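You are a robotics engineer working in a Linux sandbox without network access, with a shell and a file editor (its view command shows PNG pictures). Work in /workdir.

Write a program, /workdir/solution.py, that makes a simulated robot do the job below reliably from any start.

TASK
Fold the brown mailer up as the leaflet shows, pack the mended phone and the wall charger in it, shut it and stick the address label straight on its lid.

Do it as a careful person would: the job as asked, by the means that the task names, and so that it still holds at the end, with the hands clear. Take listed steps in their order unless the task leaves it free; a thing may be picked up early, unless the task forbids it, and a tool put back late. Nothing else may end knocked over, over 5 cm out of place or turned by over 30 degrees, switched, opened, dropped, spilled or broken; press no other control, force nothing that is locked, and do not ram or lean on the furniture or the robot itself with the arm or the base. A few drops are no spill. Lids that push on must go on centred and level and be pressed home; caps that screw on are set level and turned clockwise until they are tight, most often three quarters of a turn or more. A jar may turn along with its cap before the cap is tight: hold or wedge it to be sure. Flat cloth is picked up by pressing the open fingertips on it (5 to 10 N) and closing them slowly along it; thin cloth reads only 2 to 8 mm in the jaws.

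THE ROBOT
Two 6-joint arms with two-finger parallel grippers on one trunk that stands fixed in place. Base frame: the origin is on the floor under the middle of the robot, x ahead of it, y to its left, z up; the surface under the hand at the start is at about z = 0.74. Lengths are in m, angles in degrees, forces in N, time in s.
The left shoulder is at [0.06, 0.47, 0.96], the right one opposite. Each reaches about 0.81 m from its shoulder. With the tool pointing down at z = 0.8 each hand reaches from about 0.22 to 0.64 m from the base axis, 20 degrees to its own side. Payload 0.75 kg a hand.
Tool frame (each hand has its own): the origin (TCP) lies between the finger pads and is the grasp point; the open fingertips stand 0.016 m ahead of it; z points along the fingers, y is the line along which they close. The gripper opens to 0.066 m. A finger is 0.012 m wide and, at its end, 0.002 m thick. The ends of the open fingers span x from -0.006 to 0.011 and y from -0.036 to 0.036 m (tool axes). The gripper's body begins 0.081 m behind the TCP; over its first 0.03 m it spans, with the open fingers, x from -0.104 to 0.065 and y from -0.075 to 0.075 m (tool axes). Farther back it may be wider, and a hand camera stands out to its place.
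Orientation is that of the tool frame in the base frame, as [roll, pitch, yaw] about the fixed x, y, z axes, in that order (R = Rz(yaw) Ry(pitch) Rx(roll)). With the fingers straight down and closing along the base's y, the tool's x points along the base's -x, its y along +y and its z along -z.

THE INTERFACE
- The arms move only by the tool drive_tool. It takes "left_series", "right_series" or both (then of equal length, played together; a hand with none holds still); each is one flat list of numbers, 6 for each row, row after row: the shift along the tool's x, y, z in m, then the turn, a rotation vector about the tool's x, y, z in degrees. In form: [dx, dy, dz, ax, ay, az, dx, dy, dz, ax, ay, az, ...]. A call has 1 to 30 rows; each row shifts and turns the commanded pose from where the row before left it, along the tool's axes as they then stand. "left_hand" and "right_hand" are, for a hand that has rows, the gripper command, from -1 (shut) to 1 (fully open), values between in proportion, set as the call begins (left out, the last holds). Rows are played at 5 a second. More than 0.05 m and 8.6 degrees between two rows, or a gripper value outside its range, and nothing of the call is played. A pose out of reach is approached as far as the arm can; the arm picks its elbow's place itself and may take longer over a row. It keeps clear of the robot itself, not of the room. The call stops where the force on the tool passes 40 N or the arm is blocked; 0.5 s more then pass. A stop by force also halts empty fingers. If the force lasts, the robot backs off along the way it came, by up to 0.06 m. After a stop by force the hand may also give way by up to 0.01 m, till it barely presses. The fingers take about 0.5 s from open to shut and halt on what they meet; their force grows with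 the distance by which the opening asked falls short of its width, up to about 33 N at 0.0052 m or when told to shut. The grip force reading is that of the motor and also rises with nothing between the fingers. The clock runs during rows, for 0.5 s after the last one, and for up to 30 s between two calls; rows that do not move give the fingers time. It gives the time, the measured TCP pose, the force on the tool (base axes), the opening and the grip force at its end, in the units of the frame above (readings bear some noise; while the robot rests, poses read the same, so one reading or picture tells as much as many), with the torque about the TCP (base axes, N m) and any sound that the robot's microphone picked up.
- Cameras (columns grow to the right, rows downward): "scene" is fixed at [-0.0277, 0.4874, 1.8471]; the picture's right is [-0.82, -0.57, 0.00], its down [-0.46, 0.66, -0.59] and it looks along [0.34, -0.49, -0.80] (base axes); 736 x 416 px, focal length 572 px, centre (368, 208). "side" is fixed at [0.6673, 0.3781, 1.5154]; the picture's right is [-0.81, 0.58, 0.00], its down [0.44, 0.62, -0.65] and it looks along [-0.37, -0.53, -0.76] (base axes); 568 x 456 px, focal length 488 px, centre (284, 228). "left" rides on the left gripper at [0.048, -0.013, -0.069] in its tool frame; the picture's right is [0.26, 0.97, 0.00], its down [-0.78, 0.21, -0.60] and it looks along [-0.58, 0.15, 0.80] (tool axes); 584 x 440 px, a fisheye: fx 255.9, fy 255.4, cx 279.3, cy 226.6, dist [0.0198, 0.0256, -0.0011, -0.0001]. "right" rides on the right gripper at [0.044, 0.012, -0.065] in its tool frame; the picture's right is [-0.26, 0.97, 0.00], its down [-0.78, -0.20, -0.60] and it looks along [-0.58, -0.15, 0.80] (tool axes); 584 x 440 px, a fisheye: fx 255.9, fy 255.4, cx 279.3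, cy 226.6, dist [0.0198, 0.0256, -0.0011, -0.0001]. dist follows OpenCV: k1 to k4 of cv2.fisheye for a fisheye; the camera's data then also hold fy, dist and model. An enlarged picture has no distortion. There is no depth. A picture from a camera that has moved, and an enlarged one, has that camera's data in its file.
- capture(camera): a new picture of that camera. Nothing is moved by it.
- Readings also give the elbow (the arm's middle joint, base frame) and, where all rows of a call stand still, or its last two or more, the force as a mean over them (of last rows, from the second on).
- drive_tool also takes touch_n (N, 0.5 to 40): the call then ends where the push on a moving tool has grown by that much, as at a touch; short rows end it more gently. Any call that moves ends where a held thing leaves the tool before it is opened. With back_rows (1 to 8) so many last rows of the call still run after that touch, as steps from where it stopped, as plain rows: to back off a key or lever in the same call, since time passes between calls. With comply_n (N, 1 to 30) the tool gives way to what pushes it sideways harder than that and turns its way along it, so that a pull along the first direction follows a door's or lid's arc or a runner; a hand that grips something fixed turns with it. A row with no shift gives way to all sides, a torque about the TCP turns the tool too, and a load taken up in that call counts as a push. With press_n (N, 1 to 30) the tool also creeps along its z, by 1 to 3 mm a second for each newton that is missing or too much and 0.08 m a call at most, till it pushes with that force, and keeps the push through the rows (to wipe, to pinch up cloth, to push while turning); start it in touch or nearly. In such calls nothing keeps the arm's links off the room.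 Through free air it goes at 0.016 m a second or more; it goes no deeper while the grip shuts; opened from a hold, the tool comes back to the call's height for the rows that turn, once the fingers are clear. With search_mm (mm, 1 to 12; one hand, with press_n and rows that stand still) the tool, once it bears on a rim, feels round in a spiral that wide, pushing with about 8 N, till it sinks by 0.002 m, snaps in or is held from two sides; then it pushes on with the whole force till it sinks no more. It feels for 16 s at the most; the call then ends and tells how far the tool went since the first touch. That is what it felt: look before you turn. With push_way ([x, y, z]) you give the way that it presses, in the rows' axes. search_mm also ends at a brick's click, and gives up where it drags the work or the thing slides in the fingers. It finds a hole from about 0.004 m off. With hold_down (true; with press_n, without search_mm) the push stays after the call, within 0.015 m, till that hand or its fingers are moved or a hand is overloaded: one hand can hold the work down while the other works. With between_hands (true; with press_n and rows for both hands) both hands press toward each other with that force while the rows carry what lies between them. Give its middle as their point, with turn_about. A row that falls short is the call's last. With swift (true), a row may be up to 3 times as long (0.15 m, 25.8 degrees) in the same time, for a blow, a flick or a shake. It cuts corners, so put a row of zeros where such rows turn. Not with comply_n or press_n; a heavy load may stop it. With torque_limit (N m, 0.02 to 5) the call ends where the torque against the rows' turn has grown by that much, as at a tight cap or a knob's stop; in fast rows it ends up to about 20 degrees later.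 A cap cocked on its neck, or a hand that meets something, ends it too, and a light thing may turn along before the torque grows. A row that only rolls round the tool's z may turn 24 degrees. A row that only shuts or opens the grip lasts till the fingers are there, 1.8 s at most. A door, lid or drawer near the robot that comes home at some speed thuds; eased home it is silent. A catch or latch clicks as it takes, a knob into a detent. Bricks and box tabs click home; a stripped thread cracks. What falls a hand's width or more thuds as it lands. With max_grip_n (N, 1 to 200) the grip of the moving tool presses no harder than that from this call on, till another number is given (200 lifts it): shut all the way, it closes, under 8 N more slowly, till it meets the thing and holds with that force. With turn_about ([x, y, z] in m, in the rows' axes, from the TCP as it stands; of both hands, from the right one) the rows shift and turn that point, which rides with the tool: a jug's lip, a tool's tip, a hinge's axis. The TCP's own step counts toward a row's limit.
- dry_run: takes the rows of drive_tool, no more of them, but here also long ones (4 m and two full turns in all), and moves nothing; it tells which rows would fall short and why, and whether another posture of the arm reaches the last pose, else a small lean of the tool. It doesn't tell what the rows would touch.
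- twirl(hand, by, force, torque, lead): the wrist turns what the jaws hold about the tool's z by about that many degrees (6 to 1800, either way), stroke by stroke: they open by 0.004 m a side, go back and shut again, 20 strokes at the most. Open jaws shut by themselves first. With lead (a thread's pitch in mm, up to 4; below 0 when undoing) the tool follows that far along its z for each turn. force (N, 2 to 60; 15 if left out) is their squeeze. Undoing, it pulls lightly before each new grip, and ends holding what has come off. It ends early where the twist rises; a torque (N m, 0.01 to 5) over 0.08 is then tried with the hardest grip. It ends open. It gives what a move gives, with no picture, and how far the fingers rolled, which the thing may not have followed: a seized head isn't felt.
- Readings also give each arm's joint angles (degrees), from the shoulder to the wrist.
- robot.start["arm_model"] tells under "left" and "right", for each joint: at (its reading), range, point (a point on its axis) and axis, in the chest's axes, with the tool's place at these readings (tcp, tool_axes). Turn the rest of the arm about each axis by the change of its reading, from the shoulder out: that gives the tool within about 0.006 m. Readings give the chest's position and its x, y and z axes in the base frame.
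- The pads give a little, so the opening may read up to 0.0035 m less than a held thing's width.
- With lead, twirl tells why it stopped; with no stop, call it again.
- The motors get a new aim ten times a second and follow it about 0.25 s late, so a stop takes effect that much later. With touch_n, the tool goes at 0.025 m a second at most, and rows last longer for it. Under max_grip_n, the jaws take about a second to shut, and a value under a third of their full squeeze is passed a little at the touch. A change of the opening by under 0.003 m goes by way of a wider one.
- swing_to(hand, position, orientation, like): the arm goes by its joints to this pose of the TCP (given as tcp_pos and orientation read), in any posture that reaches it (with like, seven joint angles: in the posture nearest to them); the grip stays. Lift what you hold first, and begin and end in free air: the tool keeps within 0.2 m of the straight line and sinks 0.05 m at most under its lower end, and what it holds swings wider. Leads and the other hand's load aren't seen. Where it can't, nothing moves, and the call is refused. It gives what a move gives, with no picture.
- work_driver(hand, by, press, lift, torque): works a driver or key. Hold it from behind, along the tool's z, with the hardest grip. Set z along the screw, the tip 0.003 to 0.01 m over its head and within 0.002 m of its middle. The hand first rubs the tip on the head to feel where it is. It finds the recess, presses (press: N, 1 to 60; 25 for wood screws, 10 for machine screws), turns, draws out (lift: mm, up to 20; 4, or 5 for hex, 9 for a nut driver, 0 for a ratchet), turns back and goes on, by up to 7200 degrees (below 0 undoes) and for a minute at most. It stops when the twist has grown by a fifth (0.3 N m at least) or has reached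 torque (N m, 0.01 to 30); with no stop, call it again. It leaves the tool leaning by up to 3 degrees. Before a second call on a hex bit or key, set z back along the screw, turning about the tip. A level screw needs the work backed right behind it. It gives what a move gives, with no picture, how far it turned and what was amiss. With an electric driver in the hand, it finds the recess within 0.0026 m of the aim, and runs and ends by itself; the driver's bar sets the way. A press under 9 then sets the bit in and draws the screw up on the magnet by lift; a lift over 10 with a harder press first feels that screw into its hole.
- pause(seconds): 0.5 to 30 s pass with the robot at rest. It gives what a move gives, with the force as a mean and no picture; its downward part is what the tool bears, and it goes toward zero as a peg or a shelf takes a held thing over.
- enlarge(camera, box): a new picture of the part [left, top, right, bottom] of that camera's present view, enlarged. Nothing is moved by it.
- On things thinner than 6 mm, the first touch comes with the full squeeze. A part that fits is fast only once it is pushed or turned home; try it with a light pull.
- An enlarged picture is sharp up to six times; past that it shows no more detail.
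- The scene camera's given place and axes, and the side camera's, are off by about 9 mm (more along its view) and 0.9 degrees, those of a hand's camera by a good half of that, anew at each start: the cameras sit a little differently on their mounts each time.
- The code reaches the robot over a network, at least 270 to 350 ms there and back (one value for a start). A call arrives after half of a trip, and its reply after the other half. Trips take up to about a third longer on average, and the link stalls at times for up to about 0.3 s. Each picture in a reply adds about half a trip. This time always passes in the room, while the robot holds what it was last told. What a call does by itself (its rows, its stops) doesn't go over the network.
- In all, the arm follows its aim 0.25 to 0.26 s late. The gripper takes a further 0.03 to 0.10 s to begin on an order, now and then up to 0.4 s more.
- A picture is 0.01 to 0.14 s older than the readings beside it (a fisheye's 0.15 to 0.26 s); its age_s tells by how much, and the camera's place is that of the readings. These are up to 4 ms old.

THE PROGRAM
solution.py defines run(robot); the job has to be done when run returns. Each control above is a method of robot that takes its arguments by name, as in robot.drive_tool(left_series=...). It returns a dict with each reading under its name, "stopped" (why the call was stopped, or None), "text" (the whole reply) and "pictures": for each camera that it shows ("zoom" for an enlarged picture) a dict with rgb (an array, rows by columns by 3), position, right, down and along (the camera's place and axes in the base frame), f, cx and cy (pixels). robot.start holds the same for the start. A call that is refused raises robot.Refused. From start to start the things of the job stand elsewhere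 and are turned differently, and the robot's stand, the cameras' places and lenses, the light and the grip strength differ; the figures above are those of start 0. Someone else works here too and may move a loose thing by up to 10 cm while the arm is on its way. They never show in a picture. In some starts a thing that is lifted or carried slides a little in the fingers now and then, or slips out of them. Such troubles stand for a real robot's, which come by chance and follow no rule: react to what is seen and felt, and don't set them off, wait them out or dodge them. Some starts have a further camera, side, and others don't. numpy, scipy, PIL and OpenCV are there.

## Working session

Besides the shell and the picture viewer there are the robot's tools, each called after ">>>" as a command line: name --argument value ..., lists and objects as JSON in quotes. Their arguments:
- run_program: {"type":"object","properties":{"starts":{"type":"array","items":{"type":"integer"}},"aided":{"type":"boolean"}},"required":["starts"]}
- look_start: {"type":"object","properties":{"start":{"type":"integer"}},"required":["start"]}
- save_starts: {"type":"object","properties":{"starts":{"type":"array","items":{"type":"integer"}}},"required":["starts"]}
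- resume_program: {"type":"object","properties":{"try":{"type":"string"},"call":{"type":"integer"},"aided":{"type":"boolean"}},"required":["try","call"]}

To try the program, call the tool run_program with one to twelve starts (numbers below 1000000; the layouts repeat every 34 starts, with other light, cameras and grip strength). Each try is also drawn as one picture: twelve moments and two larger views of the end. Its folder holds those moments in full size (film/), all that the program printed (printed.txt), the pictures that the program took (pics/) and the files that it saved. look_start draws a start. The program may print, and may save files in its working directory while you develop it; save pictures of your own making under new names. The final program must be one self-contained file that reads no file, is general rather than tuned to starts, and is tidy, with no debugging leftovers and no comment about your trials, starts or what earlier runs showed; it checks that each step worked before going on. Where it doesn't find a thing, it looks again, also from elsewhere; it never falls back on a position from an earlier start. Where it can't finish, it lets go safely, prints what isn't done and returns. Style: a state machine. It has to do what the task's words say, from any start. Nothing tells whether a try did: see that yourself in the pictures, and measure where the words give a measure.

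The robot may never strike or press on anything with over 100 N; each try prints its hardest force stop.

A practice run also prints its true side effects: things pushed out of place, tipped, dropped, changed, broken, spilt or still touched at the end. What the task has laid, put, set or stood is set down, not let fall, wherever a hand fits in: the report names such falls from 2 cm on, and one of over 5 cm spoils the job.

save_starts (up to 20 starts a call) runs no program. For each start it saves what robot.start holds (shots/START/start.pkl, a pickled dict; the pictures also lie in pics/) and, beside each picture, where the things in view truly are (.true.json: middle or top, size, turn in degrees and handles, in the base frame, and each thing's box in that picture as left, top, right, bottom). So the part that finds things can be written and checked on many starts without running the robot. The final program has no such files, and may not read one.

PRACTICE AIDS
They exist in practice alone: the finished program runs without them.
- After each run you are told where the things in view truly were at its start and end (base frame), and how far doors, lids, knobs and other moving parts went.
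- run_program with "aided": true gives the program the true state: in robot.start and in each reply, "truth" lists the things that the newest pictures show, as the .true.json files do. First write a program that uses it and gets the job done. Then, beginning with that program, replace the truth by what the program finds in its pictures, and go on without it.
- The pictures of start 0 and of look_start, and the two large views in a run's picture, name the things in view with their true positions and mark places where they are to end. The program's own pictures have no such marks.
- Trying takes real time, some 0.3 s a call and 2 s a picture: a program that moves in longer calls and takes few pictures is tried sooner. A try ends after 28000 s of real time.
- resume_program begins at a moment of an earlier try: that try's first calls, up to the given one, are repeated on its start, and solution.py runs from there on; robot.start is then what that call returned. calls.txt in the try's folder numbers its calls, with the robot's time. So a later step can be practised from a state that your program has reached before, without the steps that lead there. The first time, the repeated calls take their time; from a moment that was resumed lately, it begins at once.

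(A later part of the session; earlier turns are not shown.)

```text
truly, parts that move: brown mailer left back ear turns from 90 (shut) to 0 (open) degrees: 0 at the start, -51.5 to 170.4 on the way, 89.5 at the end; brown mailer left outer wall turns from 90 (shut) to 0 (open) degrees: -0 at the start, -0.7 to 90.4 on the way, 89.5 at the end; brown mailer left wall top turns from 90 (shut) to 0 (open) degrees: -0 at the start, -0.9 to 98.9 on the way, 89.4 at the end; brown mailer back wall turns from 90 (shut) to 0 (open) degrees: -0 at the start, -0 to 155.3 on the way, 91.1 at the end; brown mailer left lid wing turns from 90 (shut) to 0 (open) degrees: 0 at the start, 0 to 169.3 on the way, 89 at the end; brown mailer left inner wall turns from 90 (shut) to 0 (open) degrees: -0 at the start, -0 to 109.6 on the way, 89.9 at the end; brown mailer lid turns from 90 (shut) to 0 (open) degrees: -0 at the start, -51.3 to 91.6 on the way, 91.5 at the end; brown mailer left front ear turns from 90 (shut) to 0 (open) degrees: -0 at the start, -37.3 to 147.1 on the way, 89.4 at the end
fold_wings: the left wing stands at 88 degrees
The job is done.

start 103: the program ran to its end; ended at 1551 s after 1068 calls; force stops 0; side effects: none; picture: runs/091_start103/film.png
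truly, at the start (base frame, m): brown mailer middle [0.284, -0.06, 0.741], turned -121.0 degrees; mended phone middle [0.5, -0.343, 0.748], turned -34.0 degrees; brown mailer inside top [0.287, -0.062, 0.743], turned -121.0 degrees; wall charger middle [0.548, -0.237, 0.749], turned 43.0 degrees; address label middle [0.437, 0.163, 0.815], turned -104.0 degrees; brown mailer right lid wing middle [0.371, -0.227, 0.741], turned to 0.0 degrees (shut 90.0, open 0.0); brown mailer right back ear middle [0.297, -0.193, 0.741], turned to 0.0 degrees (shut 90.0, open 0.0); brown mailer right wall top middle [0.206, -0.189, 0.741], turned to -0.0 degrees (shut 90.0, open 0.0); brown mailer right inner wall middle [0.19, -0.217, 0.741], turned to -0.0 degrees (shut 90.0, open 0.0); brown mailer lid middle [0.421, -0.142, 0.741], turned to -0.0 degrees (shut 90.0, open 0.0); brown mailer right outer wall middle [0.223, -0.161, 0.741], turned to -0.0 degrees (shut 90.0, open 0.0); brown mailer back wall middle [0.353, -0.101, 0.741], turned to 0.0 degrees (shut 90.0, open 0.0); brown mailer tuck flap middle [0.486, -0.181, 0.741], turned to -0.0 degrees (shut 90.0, open 0.0); brown mailer left front ear middle [0.271, 0.073, 0.741], turned to -0.0 degrees (shut 90.0, open 0.0); brown mailer left outer wall middle [0.344, 0.042, 0.741], turned to 0.0 degrees (shut 90.0, open 0.0); brown mailer left wall top middle [0.361, 0.07, 0.741], turned to -0.0 degrees (shut 90.0, open 0.0)
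truly, at the end (base frame, m): brown mailer middle [0.382, -0.064, 0.741], turned -89.0 degrees; mended phone middle [0.382, -0.066, 0.751], turned -88.0 degrees; brown mailer inside top [0.386, -0.064, 0.743], turned -89.0 degrees; wall charger middle [0.383, -0.057, 0.768], turned 90.0 degrees; address label middle [0.382, -0.075, 0.8], turned -88.0 degrees; brown mailer right wall top middle [0.383, -0.15, 0.801], turned to 89.6 degrees (shut 90.0, open 0.0); label feeder middle [0.482, 0.152, 0.777], turned -103.0 degrees; brown mailer left wall top middle [0.381, 0.021, 0.801], turned to 90.4 degrees (shut 90.0, open 0.0); brown mailer right outer wall middle [0.383, -0.153, 0.771], turned to 89.5 degrees (shut 90.0, open 0.0); brown mailer right front ear middle [0.354, -0.15, 0.77], turned to 89.4 degrees (shut 90.0, open 0.0); brown mailer right lid wing middle [0.385, -0.141, 0.777], turned to 91.4 degrees (shut 90.0, open 0.0); brown mailer right inner wall middle [0.383, -0.146, 0.772], turned to 89.7 degrees (shut 90.0, open 0.0); brown mailer left outer wall middle [0.381, 0.024, 0.771], turned to 89.5 degrees (shut 90.0, open 0.0); brown mailer left lid wing middle [0.383, 0.013, 0.777], turned to 90.1 degrees (shut 90.0, open 0.0); brown mailer right back ear middle [0.412, -0.149, 0.769], turned to 89.4 degrees (shut 90.0, open 0.0); brown mailer left inner wall middle [0.381, 0.017, 0.772], turned to 88.9 degrees (shut 90.0, open 0.0)
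truly, parts that move: brown mailer right lid wing turns from 90 (shut) to 0 (open) degrees: 0 at the start, 0 to 172 on the way, 91.4 at the end; brown mailer right back ear turns from 90 (shut) to 0 (open) degrees: 0 at the start, -47 to 166.8 on the way, 89.4 at the end; brown mailer right wall top turns from 90 (shut) to 0 (open) degrees: -0 at the start, -0.2 to 99.5 on the way, 89.6 at the end; brown mailer right inner wall turns from 90 (shut) to 0 (open) degrees: -0 at the start, -0 to 110.1 on the way, 89.7 at the end; brown mailer lid turns from 90 (shut) to 0 (open) degrees: -0 at the start, -48.2 to 93.2 on the way, 91.8 at the end; brown mailer right outer wall turns from 90 (shut) to 0 (open) degrees: -0 at the start, -1.7 to 90.5 on the way, 89.5 at the end; brown mailer back wall turns from 90 (shut) to 0 (open) degrees: 0 at the start, 0 to 153.9 on the way, 90.9 at the end; brown mailer tuck flap turns from 90 (shut) to 0 (open) degrees: -0 at the start, -0.5 to 104.3 on the way, 87.8 at the end
The job is done.

start 104: the program ran to its end; ended at 1609 s after 1041 calls; force stops 0; side effects: none; picture: runs/091_start104/film.png
truly, at the start (base frame, m): brown mailer middle [0.282, -0.103, 0.741], turned -105.0 degrees; mended phone middle [0.392, -0.324, 0.748], turned 95.0 degrees; brown mailer inside top [0.286, -0.104, 0.743], turned -105.0 degrees; wall charger middle [0.51, -0.336, 0.749], turned -77.0 degrees; address label middle [0.496, 0.185, 0.815], turned -59.0 degrees; brown mailer left outer wall middle [0.312, 0.011, 0.741], turned to -0.0 degrees (shut 90.0, open 0.0); brown mailer left front ear middle [0.233, 0.021, 0.741], turned to -0.0 degrees (shut 90.0, open 0.0); brown mailer left wall top middle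 [0.321, 0.042, 0.741], turned to -0.0 degrees (shut 90.0, open 0.0); brown mailer left inner wall middle [0.329, 0.073, 0.741], turned to -0.0 degrees (shut 90.0, open 0.0); brown mailer left back ear middle [0.387, -0.02, 0.741], turned to 0.0 degrees (shut 90.0, open 0.0); brown mailer front wall middle [0.204, -0.083, 0.741], turned to 0.0 degrees (shut 90.0, open 0.0); brown mailer back wall middle [0.361, -0.124, 0.741], turned to -0.0 degrees (shut 90.0, open 0.0); brown mailer left lid wing middle [0.463, -0.049, 0.741], turned to 0.0 degrees (shut 90.0, open 0.0); brown mailer lid middle [0.437, -0.144, 0.741], turned to -0.0 degrees (shut 90.0, open 0.0); brown mailer right front ear middle [0.178, -0.187, 0.741], turned to -0.0 degrees (shut 90.0, open 0.0); brown mailer right outer wall middle [0.252, -0.218, 0.741], turned to -0.0 degrees (shut 90.0, open 0.0)
truly, at the end (base frame, m): brown mailer middle [0.388, -0.083, 0.741], turned -92.0 degrees; mended phone middle [0.389, -0.086, 0.751], turned 88.0 degrees; brown mailer inside top [0.392, -0.083, 0.743], turned -92.0 degrees; wall charger middle [0.392, -0.078, 0.768], turned 87.0 degrees; address label middle [0.388, -0.094, 0.8], turned -91.0 degrees; brown mailer right wall top middle [0.385, -0.168, 0.801], turned to 89.3 degrees (shut 90.0, open 0.0); brown mailer left wall top middle [0.391, 0.003, 0.801], turned to 90.2 degrees (shut 90.0, open 0.0); brown mailer right outer wall middle [0.384, -0.171, 0.771], turned to 89.5 degrees (shut 90.0, open 0.0); brown mailer right lid wing middle [0.387, -0.159, 0.777], turned to 90.4 degrees (shut 90.0, open 0.0); brown mailer right inner wall middle [0.385, -0.164, 0.772], turned to 90.0 degrees (shut 90.0, open 0.0); brown mailer right front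 ear middle [0.355, -0.167, 0.77], turned to 89.4 degrees (shut 90.0, open 0.0); brown mailer right back ear middle [0.413, -0.169, 0.769], turned to 89.4 degrees (shut 90.0, open 0.0); brown mailer left outer wall middle [0.391, 0.006, 0.771], turned to 89.5 degrees (shut 90.0, open 0.0); brown mailer left front ear middle [0.362, 0.004, 0.77], turned to 89.4 degrees (shut 90.0, open 0.0); brown mailer left lid wing middle [0.392, -0.005, 0.777], turned to 89.0 degrees (shut 90.0, open 0.0); brown mailer left inner wall middle [0.391, -0.001, 0.772], turned to 89.1 degrees (shut 90.0, open 0.0)
truly, parts that move: brown mailer left outer wall turns from 90 (shut) to 0 (open) degrees: -0 at the start, -0 to 90.4 on the way, 89.5 at the end; brown mailer left front ear turns from 90 (shut) to 0 (open) degrees: -0 at the start, -40.8 to 146 on the way, 89.4 at the end; brown mailer left wall top turns from 90 (shut) to 0 (open) degrees: -0 at the start, -0.2 to 99 on the way, 90.2 at the end; brown mailer left inner wall turns from 90 (shut) to 0 (open) degrees: -0 at the start, -0 to 111.5 on the way, 89.1 at the end; brown mailer left back ear turns from 90 (shut) to 0 (open) degrees: 0 at the start, -50.7 to 170.9 on the way, 89.4 at the end; brown mailer front wall turns from 90 (shut) to 0 (open) degrees: 0 at the start, 0 to 150.6 on the way, 89.6 at the end; brown mailer back wall turns from 90 (shut) to 0 (open) degrees: -0 at the start, -0 to 154.6 on the way, 90.7 at the end; brown mailer left lid wing turns from 90 (shut) to 0 (open) degrees: 0 at the start, 0 to 167.6 on the way, 89 at the end
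pack: the phone has been moved
The job is done.

start 105: the program ran to its end; ended at 2310 s after 1369 calls; force stops 0; side effects: none; picture: runs/091_start105/film.png
truly, at the start (base frame, m): brown mailer middle [0.228, 0.034, 0.741], turned -93.0 degrees; mended phone middle [0.292, -0.219, 0.748], turned -177.0 degrees; brown mailer inside top [0.232, 0.034, 0.743], turned -93.0 degrees; wall charger middle [0.46, -0.187, 0.749], turned -36.0 degrees; address label middle [0.344, 0.391, 0.815], turned -109.0 degrees; brown mailer left lid wing middle [0.394, 0.125, 0.741], turned to 0.0 degrees (shut 90.0, open 0.0); brown mailer left back ear middle [0.313, 0.138, 0.741], turned to 0.0 degrees (shut 90.0, open 0.0); brown mailer right lid wing middle [0.384, -0.072, 0.741], turned to 0.0 degrees (shut 90.0, open 0.0); brown mailer right back ear middle [0.303, -0.077, 0.741], turned to 0.0 degrees (shut 90.0, open 0.0); brown mailer left wall top middle [0.236, 0.185, 0.741], turned to -0.0 degrees (shut 90.0, open 0.0); brown mailer lid middle [0.389, 0.027, 0.741], turned to -0.0 degrees (shut 90.0, open 0.0); brown mailer left outer wall middle [0.234, 0.152, 0.741], turned to -0.0 degrees (shut 90.0, open 0.0); brown mailer left inner wall middle [0.237, 0.217, 0.741], turned to -0.0 degrees (shut 90.0, open 0.0); brown mailer back wall middle [0.309, 0.03, 0.741], turned to -0.0 degrees (shut 90.0, open 0.0); brown mailer right inner wall middle [0.22, -0.148, 0.741], turned to -0.0 degrees (shut 90.0, open 0.0); label feeder middle [0.388, 0.376, 0.777], turned -109.0 degrees
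truly, at the end (base frame, m): brown mailer middle [0.387, -0.044, 0.741], turned -90.0 degrees; mended phone middle [0.388, -0.047, 0.751], turned -91.0 degrees; brown mailer inside top [0.391, -0.044, 0.743], turned -90.0 degrees; address label middle [0.384, -0.06, 0.8], turned -91.0 degrees; brown mailer right wall top middle [0.388, -0.13, 0.801], turned to 89.9 degrees (shut 90.0, open 0.0); brown mailer left wall top middle [0.387, 0.041, 0.801], turned to 90.1 degrees (shut 90.0, open 0.0); brown mailer right outer wall middle [0.388, -0.133, 0.771], turned to 89.5 degrees (shut 90.0, open 0.0); brown mailer right front ear middle [0.359, -0.13, 0.77], turned to 89.4 degrees (shut 90.0, open 0.0); brown mailer right lid wing middle [0.39, -0.122, 0.777], turned to 89.0 degrees (shut 90.0, open 0.0); brown mailer left outer wall middle [0.387, 0.044, 0.771], turned to 89.5 degrees (shut 90.0, open 0.0); brown mailer right inner wall middle [0.388, -0.126, 0.772], turned to 89.4 degrees (shut 90.0, open 0.0); brown mailer left lid wing middle [0.389, 0.033, 0.777], turned to 89.0 degrees (shut 90.0, open 0.0); brown mailer left front ear middle [0.358, 0.041, 0.77], turned to 89.4 degrees (shut 90.0, open 0.0); brown mailer left inner wall middle [0.387, 0.037, 0.772], turned to 89.2 degrees (shut 90.0, open 0.0); brown mailer right back ear middle [0.416, -0.129, 0.769], turned to 89.4 degrees (shut 90.0, open 0.0); brown mailer left back ear middle [0.416, 0.041, 0.769], turned to 89.4 degrees (shut 90.0, open 0.0)
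truly, parts that move: brown mailer left lid wing turns from 90 (shut) to 0 (open) degrees: 0 at the start, 0 to 165.6 on the way, 89 at the end; brown mailer left back ear turns from 90 (shut) to 0 (open) degrees: 0 at the start, -61.5 to 172 on the way, 89.4 at the end; brown mailer right lid wing turns from 90 (shut) to 0 (open) degrees: 0 at the start, -1.7 to 169.4 on the way, 89 at the end; brown mailer right back ear turns from 90 (shut) to 0 (open) degrees: 0 at the start, -61.5 to 166.3 on the way, 89.4 at the end; brown mailer left wall top turns from 90 (shut) to 0 (open) degrees: -0 at the start, -1.3 to 99.6 on the way, 90.1 at the end; brown mailer lid turns from 90 (shut) to 0 (open) degrees: -0 at the start, -48.7 to 92.8 on the way, 92.3 at the end; brown mailer left outer wall turns from 90 (shut) to 0 (open) degrees: -0 at the start, -1 to 90.4 on the way, 89.5 at the end; brown mailer left inner wall turns from 90 (shut) to 0 (open) degrees: -0 at the start, -0 to 110.8 on the way, 89.2 at the end
stand_front: the front stands at -0 degrees
stand_back: the mailer is not seen plainly
The job is done.

start 106: the program ran to its end; ended at 1475 s after 964 calls; force stops 0; side effects: none; picture: runs/091_start106/film.png
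truly, at the start (base frame, m): brown mailer middle [0.281, 0.053, 0.741], turned -85.0 degrees; mended phone middle [0.528, -0.189, 0.748], turned -73.0 degrees; brown mailer inside top [0.285, 0.053, 0.743], turned -85.0 degrees; wall charger middle [0.42, -0.156, 0.749], turned 143.0 degrees; address label middle [0.391, 0.344, 0.815], turned -58.0 degrees; brown mailer left back ear middle [0.352, 0.166, 0.741], turned to 0.0 degrees (shut 90.0, open 0.0); brown mailer left outer wall middle [0.272, 0.17, 0.741], turned to -0.0 degrees (shut 90.0, open 0.0); brown mailer back wall middle [0.362, 0.059, 0.741], turned to -0.0 degrees (shut 90.0, open 0.0); brown mailer left wall top middle [0.269, 0.203, 0.741], turned to -0.0 degrees (shut 90.0, open 0.0); brown mailer left lid wing middle [0.434, 0.164, 0.741], turned to 0.0 degrees (shut 90.0, open 0.0); brown mailer left inner wall middle [0.267, 0.235, 0.741], turned to -0.0 degrees (shut 90.0, open 0.0); brown mailer left front ear middle [0.193, 0.153, 0.741], turned to -0.0 degrees (shut 90.0, open 0.0); brown mailer lid middle [0.441, 0.066, 0.741], turned to -0.0 degrees (shut 90.0, open 0.0); brown mailer front wall middle [0.201, 0.046, 0.741], turned to -0.0 degrees (shut 90.0, open 0.0); brown mailer right inner wall middle [0.296, -0.129, 0.741], turned to -0.0 degrees (shut 90.0, open 0.0); brown mailer right wall top middle [0.294, -0.098, 0.741], turned to -0.0 degrees (shut 90.0, open 0.0)
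truly, at the end (base frame, m): brown mailer middle [0.383, -0.036, 0.741], turned -90.0 degrees; mended phone middle [0.383, -0.037, 0.751], turned 91.0 degrees; brown mailer inside top [0.387, -0.036, 0.743], turned -90.0 degrees; wall charger middle [0.383, -0.024, 0.768], turned 91.0 degrees; address label middle [0.379, -0.052, 0.8], turned -90.0 degrees; brown mailer right wall top middle [0.384, -0.121, 0.801], turned to 89.8 degrees (shut 90.0, open 0.0); brown mailer left wall top middle [0.383, 0.049, 0.801], turned to 88.7 degrees (shut 90.0, open 0.0); brown mailer right outer wall middle [0.384, -0.125, 0.771], turned to 89.5 degrees (shut 90.0, open 0.0); brown mailer left outer wall middle [0.382, 0.052, 0.771], turned to 89.5 degrees (shut 90.0, open 0.0); brown mailer right front ear middle [0.355, -0.121, 0.77], turned to 89.4 degrees (shut 90.0, open 0.0); brown mailer right lid wing middle [0.386, -0.112, 0.777], turned to 91.7 degrees (shut 90.0, open 0.0); brown mailer left lid wing middle [0.385, 0.041, 0.777], turned to 90.2 degrees (shut 90.0, open 0.0); brown mailer right inner wall middle [0.384, -0.118, 0.772], turned to 89.5 degrees (shut 90.0, open 0.0); brown mailer left inner wall middle [0.383, 0.045, 0.772], turned to 90.6 degrees (shut 90.0, open 0.0); brown mailer left front ear middle [0.353, 0.049, 0.77], turned to 89.4 degrees (shut 90.0, open 0.0); brown mailer left back ear middle [0.411, 0.049, 0.769], turned to 89.4 degrees (shut 90.0, open 0.0)
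truly, parts that move: brown mailer left back ear turns from 90 (shut) to 0 (open) degrees: 0 at the start, -56.5 to 172 on the way, 89.4 at the end; brown mailer left outer wall turns from 90 (shut) to 0 (open) degrees: -0 at the start, -1.6 to 90.5 on the way, 89.5 at the end; brown mailer back wall turns from 90 (shut) to 0 (open) degrees: -0 at the start, -0 to 156.9 on the way, 90.3 at the end; brown mailer left wall top turns from 90 (shut) to 0 (open) degrees: -0 at the start, -1 to 98.4 on the way, 88.7 at the end; brown mailer left lid wing turns from 90 (shut) to 0 (open) degrees: 0 at the start, -0.1 to 172 on the way, 90.2 at the end; brown mailer left inner wall turns from 90 (shut) to 0 (open) degrees: -0 at the start, -0 to 110.2 on the way, 90.6 at the end; brown mailer left front ear turns from 90 (shut) to 0 (open) degrees: -0 at the start, -22.9 to 147.8 on the way, 89.4 at the end; brown mailer lid turns from 90 (shut) to 0 (open) degrees: -0 at the start, -50.2 to 93.6 on the way, 92.3 at the end
The job is done.

start 107: the program ran to its end; ended at 1494 s after 1037 calls; force stops 0; side effects: none; picture: runs/091_start107/film.png
truly, at the start (base frame, m): brown mailer middle [0.341, 0.058, 0.741], turned -97.0 degrees; mended phone middle [0.395, -0.243, 0.748], turned -25.0 degrees; brown mailer inside top [0.345, 0.057, 0.743], turned -97.0 degrees; wall charger middle [0.519, -0.161, 0.749], turned 23.0 degrees; address label middle [0.522, 0.232, 0.815], turned -72.0 degrees; brown mailer right inner wall middle [0.319, -0.124, 0.741], turned to -0.0 degrees (shut 90.0, open 0.0); brown mailer right wall top middle [0.323, -0.092, 0.741], turned to -0.0 degrees (shut 90.0, open 0.0); brown mailer right outer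 wall middle [0.327, -0.06, 0.741], turned to -0.0 degrees (shut 90.0, open 0.0); brown mailer right back ear middle [0.407, -0.059, 0.741], turned to 0.0 degrees (shut 90.0, open 0.0); brown mailer right front ear middle [0.249, -0.04, 0.741], turned to -0.0 degrees (shut 90.0, open 0.0); brown mailer right lid wing middle [0.489, -0.06, 0.741], turned to 0.0 degrees (shut 90.0, open 0.0); brown mailer left outer wall middle [0.355, 0.175, 0.741], turned to -0.0 degrees (shut 90.0, open 0.0); brown mailer left front ear middle [0.275, 0.174, 0.741], turned to -0.0 degrees (shut 90.0, open 0.0); brown mailer left wall top middle [0.359, 0.207, 0.741], turned to -0.0 degrees (shut 90.0, open 0.0); brown mailer front wall middle [0.261, 0.067, 0.741], turned to 0.0 degrees (shut 90.0, open 0.0); brown mailer back wall middle [0.422, 0.048, 0.741], turned to -0.0 degrees (shut 90.0, open 0.0)
truly, at the end (base frame, m): brown mailer middle [0.388, -0.019, 0.741], turned -89.0 degrees; mended phone middle [0.388, -0.022, 0.751], turned -90.0 degrees; brown mailer inside top [0.392, -0.019, 0.743], turned -89.0 degrees; wall charger middle [0.389, -0.016, 0.768], turned 89.0 degrees; address label middle [0.385, -0.034, 0.799], turned -89.0 degrees; brown mailer right wall top middle [0.389, -0.104, 0.801], turned to 87.3 degrees (shut 90.0, open 0.0); brown mailer left wall top middle [0.386, 0.066, 0.801], turned to 88.9 degrees (shut 90.0, open 0.0); brown mailer right outer wall middle [0.389, -0.108, 0.771], turned to 89.5 degrees (shut 90.0, open 0.0); brown mailer left outer wall middle [0.386, 0.069, 0.771], turned to 89.5 degrees (shut 90.0, open 0.0); brown mailer right front ear middle [0.361, -0.105, 0.769], turned to 89.4 degrees (shut 90.0, open 0.0); brown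 mailer right inner wall middle [0.389, -0.1, 0.772], turned to 92.0 degrees (shut 90.0, open 0.0); brown mailer right lid wing middle [0.397, -0.096, 0.776], turned to 90.3 degrees (shut 90.0, open 0.0); brown mailer left lid wing middle [0.394, 0.058, 0.777], turned to 90.7 degrees (shut 90.0, open 0.0); brown mailer left inner wall middle [0.387, 0.062, 0.772], turned to 90.4 degrees (shut 90.0, open 0.0); brown mailer left front ear middle [0.358, 0.066, 0.769], turned to 89.4 degrees (shut 90.0, open 0.0); brown mailer right back ear middle [0.421, -0.104, 0.772], turned to 89.4 degrees (shut 90.0, open 0.0)
truly, parts that move: brown mailer right inner wall turns from 90 (shut) to 0 (open) degrees: -0 at the start, -0 to 110 on the way, 92 at the end; brown mailer right wall top turns from 90 (shut) to 0 (open) degrees: -0 at the start, -0 to 99.5 on the way, 87.3 at the end; brown mailer right outer wall turns from 90 (shut) to 0 (open) degrees: -0 at the start, -0 to 90.5 on the way, 89.5 at the end; brown mailer right back ear turns from 90 (shut) to 0 (open) degrees: 0 at the start, -59.1 to 163.4 on the way, 89.4 at the end; brown mailer right front ear turns from 90 (shut) to 0 (open) degrees: -0 at the start, -30.8 to 146 on the way, 89.4 at the end; brown mailer right lid wing turns from 90 (shut) to 0 (open) degrees: 0 at the start, 0 to 172 on the way, 90.3 at the end; brown mailer left outer wall turns from 90 (shut) to 0 (open) degrees: -0 at the start, -2 to 90.5 on the way, 89.5 at the end; brown mailer left front ear turns from 90 (shut) to 0 (open) degrees: -0 at the start, -30.8 to 150.2 on the way, 89.4 at the end
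The job is done.

start 108: the program ran to its end; ended at 1742 s after 1187 calls; force stops 0; side effects: none; picture: runs/091_start108/film.png
truly, at the start (base frame, m): brown mailer middle [0.294, -0.075, 0.741], turned -101.0 degrees; mended phone middle [0.556, -0.274, 0.748], turned 102.0 degrees; brown mailer inside top [0.298, -0.075, 0.743], turned -101.0 degrees; wall charger middle [0.453, -0.272, 0.749], turned -8.0 degrees; address label middle [0.497, 0.265, 0.815], turned -94.0 degrees; brown mailer left inner wall middle [0.329, 0.105, 0.741], turned to -0.0 degrees (shut 90.0, open 0.0); brown mailer left wall top middle [0.323, 0.073, 0.741], turned to -0.0 degrees (shut 90.0, open 0.0); brown mailer left outer wall middle [0.317, 0.041, 0.741], turned to -0.0 degrees (shut 90.0, open 0.0); brown mailer left back ear middle [0.393, 0.015, 0.741], turned to 0.0 degrees (shut 90.0, open 0.0); brown mailer left front ear middle [0.237, 0.046, 0.741], turned to -0.0 degrees (shut 90.0, open 0.0); brown mailer right back ear middle [0.351, -0.195, 0.741], turned to 0.0 degrees (shut 90.0, open 0.0); brown mailer right lid wing middle [0.432, -0.203, 0.741], turned to 0.0 degrees (shut 90.0, open 0.0); brown mailer right inner wall middle [0.258, -0.254, 0.741], turned to -0.0 degrees (shut 90.0, open 0.0); brown mailer right wall top middle [0.264, -0.223, 0.741], turned to -0.0 degrees (shut 90.0, open 0.0); brown mailer right outer wall middle [0.271, -0.19, 0.741], turned to -0.0 degrees (shut 90.0, open 0.0); brown mailer left lid wing middle [0.471, -0.009, 0.741], turned to 0.0 degrees (shut 90.0, open 0.0)
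truly, at the end (base frame, m): brown mailer middle [0.386, -0.037, 0.741], turned -88.0 degrees; brown mailer inside top [0.39, -0.036, 0.743], turned -88.0 degrees; wall charger middle [0.39, -0.046, 0.768], turned -89.0 degrees; address label middle [0.385, -0.054, 0.799], turned -88.0 degrees; brown mailer right wall top middle [0.39, -0.122, 0.801], turned to 86.9 degrees (shut 90.0, open 0.0); brown mailer left wall top middle [0.383, 0.049, 0.801], turned to 88.9 degrees (shut 90.0, open 0.0); brown mailer right outer wall middle [0.39, -0.125, 0.771], turned to 89.5 degrees (shut 90.0, open 0.0); brown mailer left outer wall middle [0.383, 0.052, 0.771], turned to 89.5 degrees (shut 90.0, open 0.0); brown mailer right front ear middle [0.36, -0.123, 0.77], turned to 89.4 degrees (shut 90.0, open 0.0); brown mailer right inner wall middle [0.389, -0.118, 0.772], turned to 92.4 degrees (shut 90.0, open 0.0); brown mailer right lid wing middle [0.396, -0.113, 0.777], turned to 90.5 degrees (shut 90.0, open 0.0); brown mailer left lid wing middle [0.39, 0.041, 0.777], turned to 89.0 degrees (shut 90.0, open 0.0); brown mailer left inner wall middle [0.383, 0.045, 0.772], turned to 90.4 degrees (shut 90.0, open 0.0); brown mailer left front ear middle [0.353, 0.047, 0.77], turned to 89.4 degrees (shut 90.0, open 0.0); brown mailer left back ear middle [0.414, 0.05, 0.771], turned to 89.4 degrees (shut 90.0, open 0.0); brown mailer right back ear middle [0.421, -0.12, 0.771], turned to 89.4 degrees (shut 90.0, open 0.0)
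truly, parts that move: brown mailer left inner wall turns from 90 (shut) to 0 (open) degrees: -0 at the start, -0.1 to 109.9 on the way, 90.4 at the end; brown mailer left wall top turns from 90 (shut) to 0 (open) degrees: -0 at the start, -1.1 to 99.5 on the way, 88.9 at the end; brown mailer left outer wall turns from 90 (shut) to 0 (open) degrees: -0 at the start, -1.4 to 90.5 on the way, 89.5 at the end; brown mailer left back ear turns from 90 (shut) to 0 (open) degrees: 0 at the start, -66.2 to 172 on the way, 89.4 at the end; brown mailer left front ear turns from 90 (shut) to 0 (open) degrees: -0 at the start, -27.7 to 154 on the way, 89.4 at the end; brown mailer right back ear turns from 90 (shut) to 0 (open) degrees: 0 at the start, -66.2 to 163.9 on the way, 89.4 at the end; brown mailer right lid wing turns from 90 (shut) to 0 (open) degrees: 0 at the start, 0 to 172 on the way, 90.5 at the end; brown mailer right inner wall turns from 90 (shut) to 0 (open) degrees: -0 at the start, -0 to 110.9 on the way, 92.4 at the end
crease_front: the front stands at 0 degrees
The job is done.

start 109: the program ran to its end; ended at 1608 s after 1107 calls; force stops 0; side effects: none; picture: runs/091_start109/film.png
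truly, at the start (base frame, m): brown mailer middle [0.352, -0.017, 0.741], turned -78.0 degrees; mended phone middle [0.341, -0.314, 0.748], turned -42.0 degrees; brown mailer inside top [0.356, -0.016, 0.743], turned -78.0 degrees; wall charger middle [0.603, -0.201, 0.749], turned -128.0 degrees; address label middle [0.427, 0.257, 0.815], turned -67.0 degrees; brown mailer left outer wall middle [0.327, 0.099, 0.741], turned to -0.0 degrees (shut 90.0, open 0.0); brown mailer left wall top middle [0.32, 0.131, 0.741], turned to -0.0 degrees (shut 90.0, open 0.0); brown mailer left back ear middle [0.407, 0.105, 0.741], turned to 0.0 degrees (shut 90.0, open 0.0); brown mailer left inner wall middle [0.313, 0.162, 0.741], turned to -0.0 degrees (shut 90.0, open 0.0); brown mailer left front ear middle [0.251, 0.071, 0.741], turned to -0.0 degrees (shut 90.0, open 0.0); brown mailer right front ear middle [0.297, -0.139, 0.741], turned to -0.0 degrees (shut 90.0, open 0.0); brown mailer back wall middle [0.431, 0.001, 0.741], turned to -0.0 degrees (shut 90.0, open 0.0); brown mailer right outer wall middle [0.377, -0.132, 0.741], turned to -0.0 degrees (shut 90.0, open 0.0); brown mailer front wall middle [0.273, -0.034, 0.741], turned to 0.0 degrees (shut 90.0, open 0.0); brown mailer right wall top middle [0.384, -0.164, 0.741], turned to -0.0 degrees (shut 90.0, open 0.0); brown mailer right inner wall middle [0.391, -0.195, 0.741], turned to -0.0 degrees (shut 90.0, open 0.0)
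truly, at the end (base frame, m): brown mailer middle [0.379, -0.038, 0.741], turned -89.0 degrees; mended phone middle [0.379, -0.041, 0.751], turned -90.0 degrees; brown mailer inside top [0.383, -0.038, 0.743], turned -89.0 degrees; wall charger middle [0.379, -0.046, 0.768], turned -89.0 degrees; address label middle [0.377, -0.054, 0.8], turned -89.0 degrees; brown mailer left wall top middle [0.378, 0.047, 0.801], turned to 89.5 degrees (shut 90.0, open 0.0); brown mailer right wall top middle [0.38, -0.123, 0.801], turned to 88.9 degrees (shut 90.0, open 0.0); label feeder middle [0.47, 0.275, 0.777], turned -66.0 degrees; brown mailer left outer wall middle [0.378, 0.051, 0.771], turned to 89.5 degrees (shut 90.0, open 0.0); brown mailer right outer wall middle [0.38, -0.126, 0.771], turned to 89.5 degrees (shut 90.0, open 0.0); brown mailer left lid wing middle [0.381, 0.038, 0.777], turned to 92.8 degrees (shut 90.0, open 0.0); brown mailer left inner wall middle [0.378, 0.044, 0.772], turned to 89.8 degrees (shut 90.0, open 0.0); brown mailer left front ear middle [0.349, 0.047, 0.769], turned to 89.4 degrees (shut 90.0, open 0.0); brown mailer left back ear middle [0.407, 0.048, 0.77], turned to 89.4 degrees (shut 90.0, open 0.0); brown mailer right lid wing middle [0.384, -0.114, 0.777], turned to 90.8 degrees (shut 90.0, open 0.0); brown mailer right inner wall middle [0.38, -0.119, 0.772], turned to 90.4 degrees (shut 90.0, open 0.0)
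truly, parts that move: brown mailer left outer wall turns from 90 (shut) to 0 (open) degrees: -0 at the start, -0.7 to 90.5 on the way, 89.5 at the end; brown mailer left wall top turns from 90 (shut) to 0 (open) degrees: -0 at the start, -1.2 to 99.6 on the way, 89.5 at the end; brown mailer left back ear turns from 90 (shut) to 0 (open) degrees: 0 at the start, -57.1 to 172 on the way, 89.4 at the end; brown mailer left inner wall turns from 90 (shut) to 0 (open) degrees: -0 at the start, -0 to 111 on the way, 89.8 at the end; brown mailer left front ear turns from 90 (shut) to 0 (open) degrees: -0 at the start, -25.3 to 153.7 on the way, 89.4 at the end; brown mailer right front ear turns from 90 (shut) to 0 (open) degrees: -0 at the start, -25.3 to 152.1 on the way, 89.4 at the end; brown mailer back wall turns from 90 (shut) to 0 (open) degrees: -0 at the start, -0 to 157.1 on the way, 88.9 at the end; brown mailer right outer wall turns from 90 (shut) to 0 (open) degrees: -0 at the start, -1.7 to 90.5 on the way, 89.5 at the end
fold_wings: the left wing stands at 85 degrees
The job is done.

start 110: the program ran to its end; ended at 1528 s after 1049 calls; force stops 0; side effects: none; picture: runs/091_start110/film.png
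truly, at the start (base frame, m): brown mailer middle [0.339, -0.042, 0.741], turned -66.0 degrees; mended phone middle [0.315, -0.344, 0.748], turned 1.0 degrees; brown mailer inside top [0.343, -0.04, 0.743], turned -66.0 degrees; wall charger middle [0.467, -0.293, 0.749], turned -91.0 degrees; address label middle [0.376, 0.211, 0.815], turned -90.0 degrees; brown mailer right inner wall middle [0.413, -0.209, 0.741], turned to -0.0 degrees (shut 90.0, open 0.0); brown mailer left back ear middle [0.368, 0.089, 0.741], turned to 0.0 degrees (shut 90.0, open 0.0); brown mailer left outer wall middle [0.291, 0.066, 0.741], turned to -0.0 degrees (shut 90.0, open 0.0); brown mailer left wall top middle [0.278, 0.096, 0.741], turned to -0.0 degrees (shut 90.0, open 0.0); brown mailer right wall top middle [0.4, -0.18, 0.741], turned to -0.0 degrees (shut 90.0, open 0.0); brown mailer back wall middle [0.413, -0.009, 0.741], turned to -0.0 degrees (shut 90.0, open 0.0); brown mailer left inner wall middle [0.265, 0.125, 0.741], turned to -0.0 degrees (shut 90.0, open 0.0); brown mailer left front ear middle [0.223, 0.024, 0.741], turned to -0.0 degrees (shut 90.0, open 0.0); label feeder middle [0.422, 0.211, 0.777], turned -90.0 degrees; brown mailer left lid wing middle [0.446, 0.113, 0.741], turned to 0.0 degrees (shut 90.0, open 0.0); brown mailer right outer wall middle [0.387, -0.15, 0.741], turned to -0.0 degrees (shut 90.0, open 0.0)
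truly, at the end (base frame, m): brown mailer middle [0.379, -0.062, 0.741], turned -88.0 degrees; mended phone middle [0.381, -0.063, 0.751], turned -89.0 degrees; brown mailer inside top [0.383, -0.062, 0.743], turned -88.0 degrees; wall charger middle [0.382, -0.071, 0.768], turned -87.0 degrees; address label middle [0.378, -0.077, 0.8], turned -88.0 degrees; label feeder middle [0.422, 0.211, 0.777], turned -89.0 degrees; brown mailer right wall top middle [0.382, -0.147, 0.801], turned to 88.4 degrees (shut 90.0, open 0.0); brown mailer left wall top middle [0.377, 0.024, 0.801], turned to 88.9 degrees (shut 90.0, open 0.0); brown mailer right outer wall middle [0.382, -0.15, 0.771], turned to 89.5 degrees (shut 90.0, open 0.0); brown mailer left outer wall middle [0.377, 0.027, 0.771], turned to 89.5 degrees (shut 90.0, open 0.0); brown mailer right lid wing middle [0.383, -0.138, 0.777], turned to 90.2 degrees (shut 90.0, open 0.0); brown mailer right front ear middle [0.352, -0.147, 0.77], turned to 89.4 degrees (shut 90.0, open 0.0); brown mailer right inner wall middle [0.381, -0.143, 0.772], turned to 90.9 degrees (shut 90.0, open 0.0); brown mailer left lid wing middle [0.379, 0.016, 0.777], turned to 89.0 degrees (shut 90.0, open 0.0); brown mailer left inner wall middle [0.377, 0.02, 0.772], turned to 90.4 degrees (shut 90.0, open 0.0); brown mailer left front ear middle [0.348, 0.023, 0.77], turned to 89.4 degrees (shut 90.0, open 0.0)
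truly, parts that move: brown mailer right inner wall turns from 90 (shut) to 0 (open) degrees: -0 at the start, -0.1 to 110.3 on the way, 90.9 at the end; brown mailer left back ear turns from 90 (shut) to 0 (open) degrees: 0 at the start, -56.8 to 169.2 on the way, 89.4 at the end; brown mailer left outer wall turns from 90 (shut) to 0 (open) degrees: -0 at the start, -0.9 to 90.4 on the way, 89.5 at the end; brown mailer left wall top turns from 90 (shut) to 0 (open) degrees: -0 at the start, -1 to 98.8 on the way, 88.9 at the end; brown mailer right wall top turns from 90 (shut) to 0 (open) degrees: -0 at the start, -0.2 to 98.9 on the way, 88.4 at the end; brown mailer back wall turns from 90 (shut) to 0 (open) degrees: -0 at the start, -0 to 156.8 on the way, 90.6 at the end; brown mailer left inner wall turns from 90 (shut) to 0 (open) degrees: -0 at the start, -0 to 108.3 on the way, 90.4 at the end; brown mailer left front ear turns from 90 (shut) to 0 (open) degrees: -0 at the start, -38.1 to 147.2 on the way, 89.4 at the end
fold_wings: the left wing stands at 88 degrees
The job is done.

start 111: the program ran to its end; ended at 1707 s after 1130 calls; force stops 0; side effects: none; picture: runs/091_start111/film.png
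truly, at the start (base frame, m): brown mailer middle [0.317, -0.05, 0.741], turned -101.0 degrees; mended phone middle [0.291, -0.351, 0.748], turned 130.0 degrees; brown mailer inside top [0.321, -0.051, 0.743], turned -101.0 degrees; wall charger middle [0.452, -0.292, 0.749], turned 128.0 degrees; address label middle [0.407, 0.222, 0.815], turned -101.0 degrees; brown mailer left outer wall middle [0.34, 0.065, 0.741], turned to -0.0 degrees (shut 90.0, open 0.0); brown mailer left wall top middle [0.347, 0.098, 0.741], turned to -0.0 degrees (shut 90.0, open 0.0); brown mailer left inner wall middle [0.353, 0.129, 0.741], turned to -0.0 degrees (shut 90.0, open 0.0); brown mailer left back ear middle [0.416, 0.04, 0.741], turned to 0.0 degrees (shut 90.0, open 0.0); brown mailer left front ear middle [0.26, 0.071, 0.741], turned to -0.0 degrees (shut 90.0, open 0.0); label feeder middle [0.452, 0.213, 0.777], turned -101.0 degrees; brown mailer right lid wing middle [0.456, -0.178, 0.741], turned to 0.0 degrees (shut 90.0, open 0.0); brown mailer back wall middle [0.397, -0.066, 0.741], turned to -0.0 degrees (shut 90.0, open 0.0); brown mailer front wall middle [0.238, -0.035, 0.741], turned to 0.0 degrees (shut 90.0, open 0.0); brown mailer left lid wing middle [0.494, 0.015, 0.741], turned to 0.0 degrees (shut 90.0, open 0.0); brown mailer right back ear middle [0.374, -0.171, 0.741], turned to 0.0 degrees (shut 90.0, open 0.0)
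truly, at the end (base frame, m): brown mailer middle [0.387, -0.059, 0.741], turned -90.0 degrees; mended phone middle [0.388, -0.062, 0.751], turned -90.0 degrees; brown mailer inside top [0.391, -0.059, 0.743], turned -90.0 degrees; wall charger middle [0.389, -0.051, 0.768], turned 91.0 degrees; address label middle [0.384, -0.075, 0.8], turned -89.0 degrees; label feeder middle [0.452, 0.213, 0.777], turned -101.0 degrees; brown mailer left wall top middle [0.386, 0.026, 0.801], turned to 88.5 degrees (shut 90.0, open 0.0); brown mailer right wall top middle [0.388, -0.144, 0.801], turned to 88.6 degrees (shut 90.0, open 0.0); brown mailer left outer wall middle [0.386, 0.03, 0.771], turned to 89.5 degrees (shut 90.0, open 0.0); brown mailer right outer wall middle [0.388, -0.147, 0.771], turned to 89.5 degrees (shut 90.0, open 0.0); brown mailer left lid wing middle [0.387, 0.018, 0.777], turned to 89.0 degrees (shut 90.0, open 0.0); brown mailer right lid wing middle [0.389, -0.136, 0.777], turned to 90.6 degrees (shut 90.0, open 0.0); brown mailer right front ear middle [0.358, -0.144, 0.77], turned to 89.4 degrees (shut 90.0, open 0.0); brown mailer left inner wall middle [0.386, 0.022, 0.772], turned to 90.8 degrees (shut 90.0, open 0.0); brown mailer right inner wall middle [0.388, -0.14, 0.772], turned to 90.7 degrees (shut 90.0, open 0.0); brown mailer left back ear middle [0.415, 0.026, 0.769], turned to 89.5 degrees (shut 90.0, open 0.0)
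truly, parts that move: brown mailer left outer wall turns from 90 (shut) to 0 (open) degrees: -0 at the start, -0.2 to 90.4 on the way, 89.5 at the end; brown mailer left wall top turns from 90 (shut) to 0 (open) degrees: -0 at the start, -0.5 to 99.3 on the way, 88.5 at the end; brown mailer left inner wall turns from 90 (shut) to 0 (open) degrees: -0 at the start, -0.2 to 109 on the way, 90.8 at the end; brown mailer left back ear turns from 90 (shut) to 0 (open) degrees: 0 at the start, -46.2 to 169.3 on the way, 89.5 at the end; brown mailer left front ear turns from 90 (shut) to 0 (open) degrees: -0 at the start, -35 to 148.1 on the way, 89.4 at the end; brown mailer right lid wing turns from 90 (shut) to 0 (open) degrees: 0 at the start, 0 to 172 on the way, 90.6 at the end; brown mailer back wall turns from 90 (shut) to 0 (open) degrees: -0 at the start, -0 to 153.3 on the way, 91.2 at the end; brown mailer front wall turns from 90 (shut) to 0 (open) degrees: 0 at the start, 0 to 149.2 on the way, 89.1 at the end
The job is done.
```

```bash
cd /workdir && cmp solution.py old/tidy_091.py && echo same && wc solution.py && ls runs | tail -14 && ls runs/091_start105 runs/091_start105/film
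```

```text
same
  2669  16938 136739 solution.py
090_start60
090_start64
091_start100
091_start101
091_start102
091_start103
091_start104
091_start105
091_start106
091_start107
091_start108
091_start109
091_start110
091_start111
runs/091_start105:
calls.txt
film
film.png
pics
printed.txt
solution.py

runs/091_start105/film:
00_0s.png
01_41s.png
02_109s.png
03_225s.png
04_348s.png
05_537s.png
06_746s.png
07_919s.png
08_1159s.png
09_1593s.png
10_1979s.png
11_2310s.png
```

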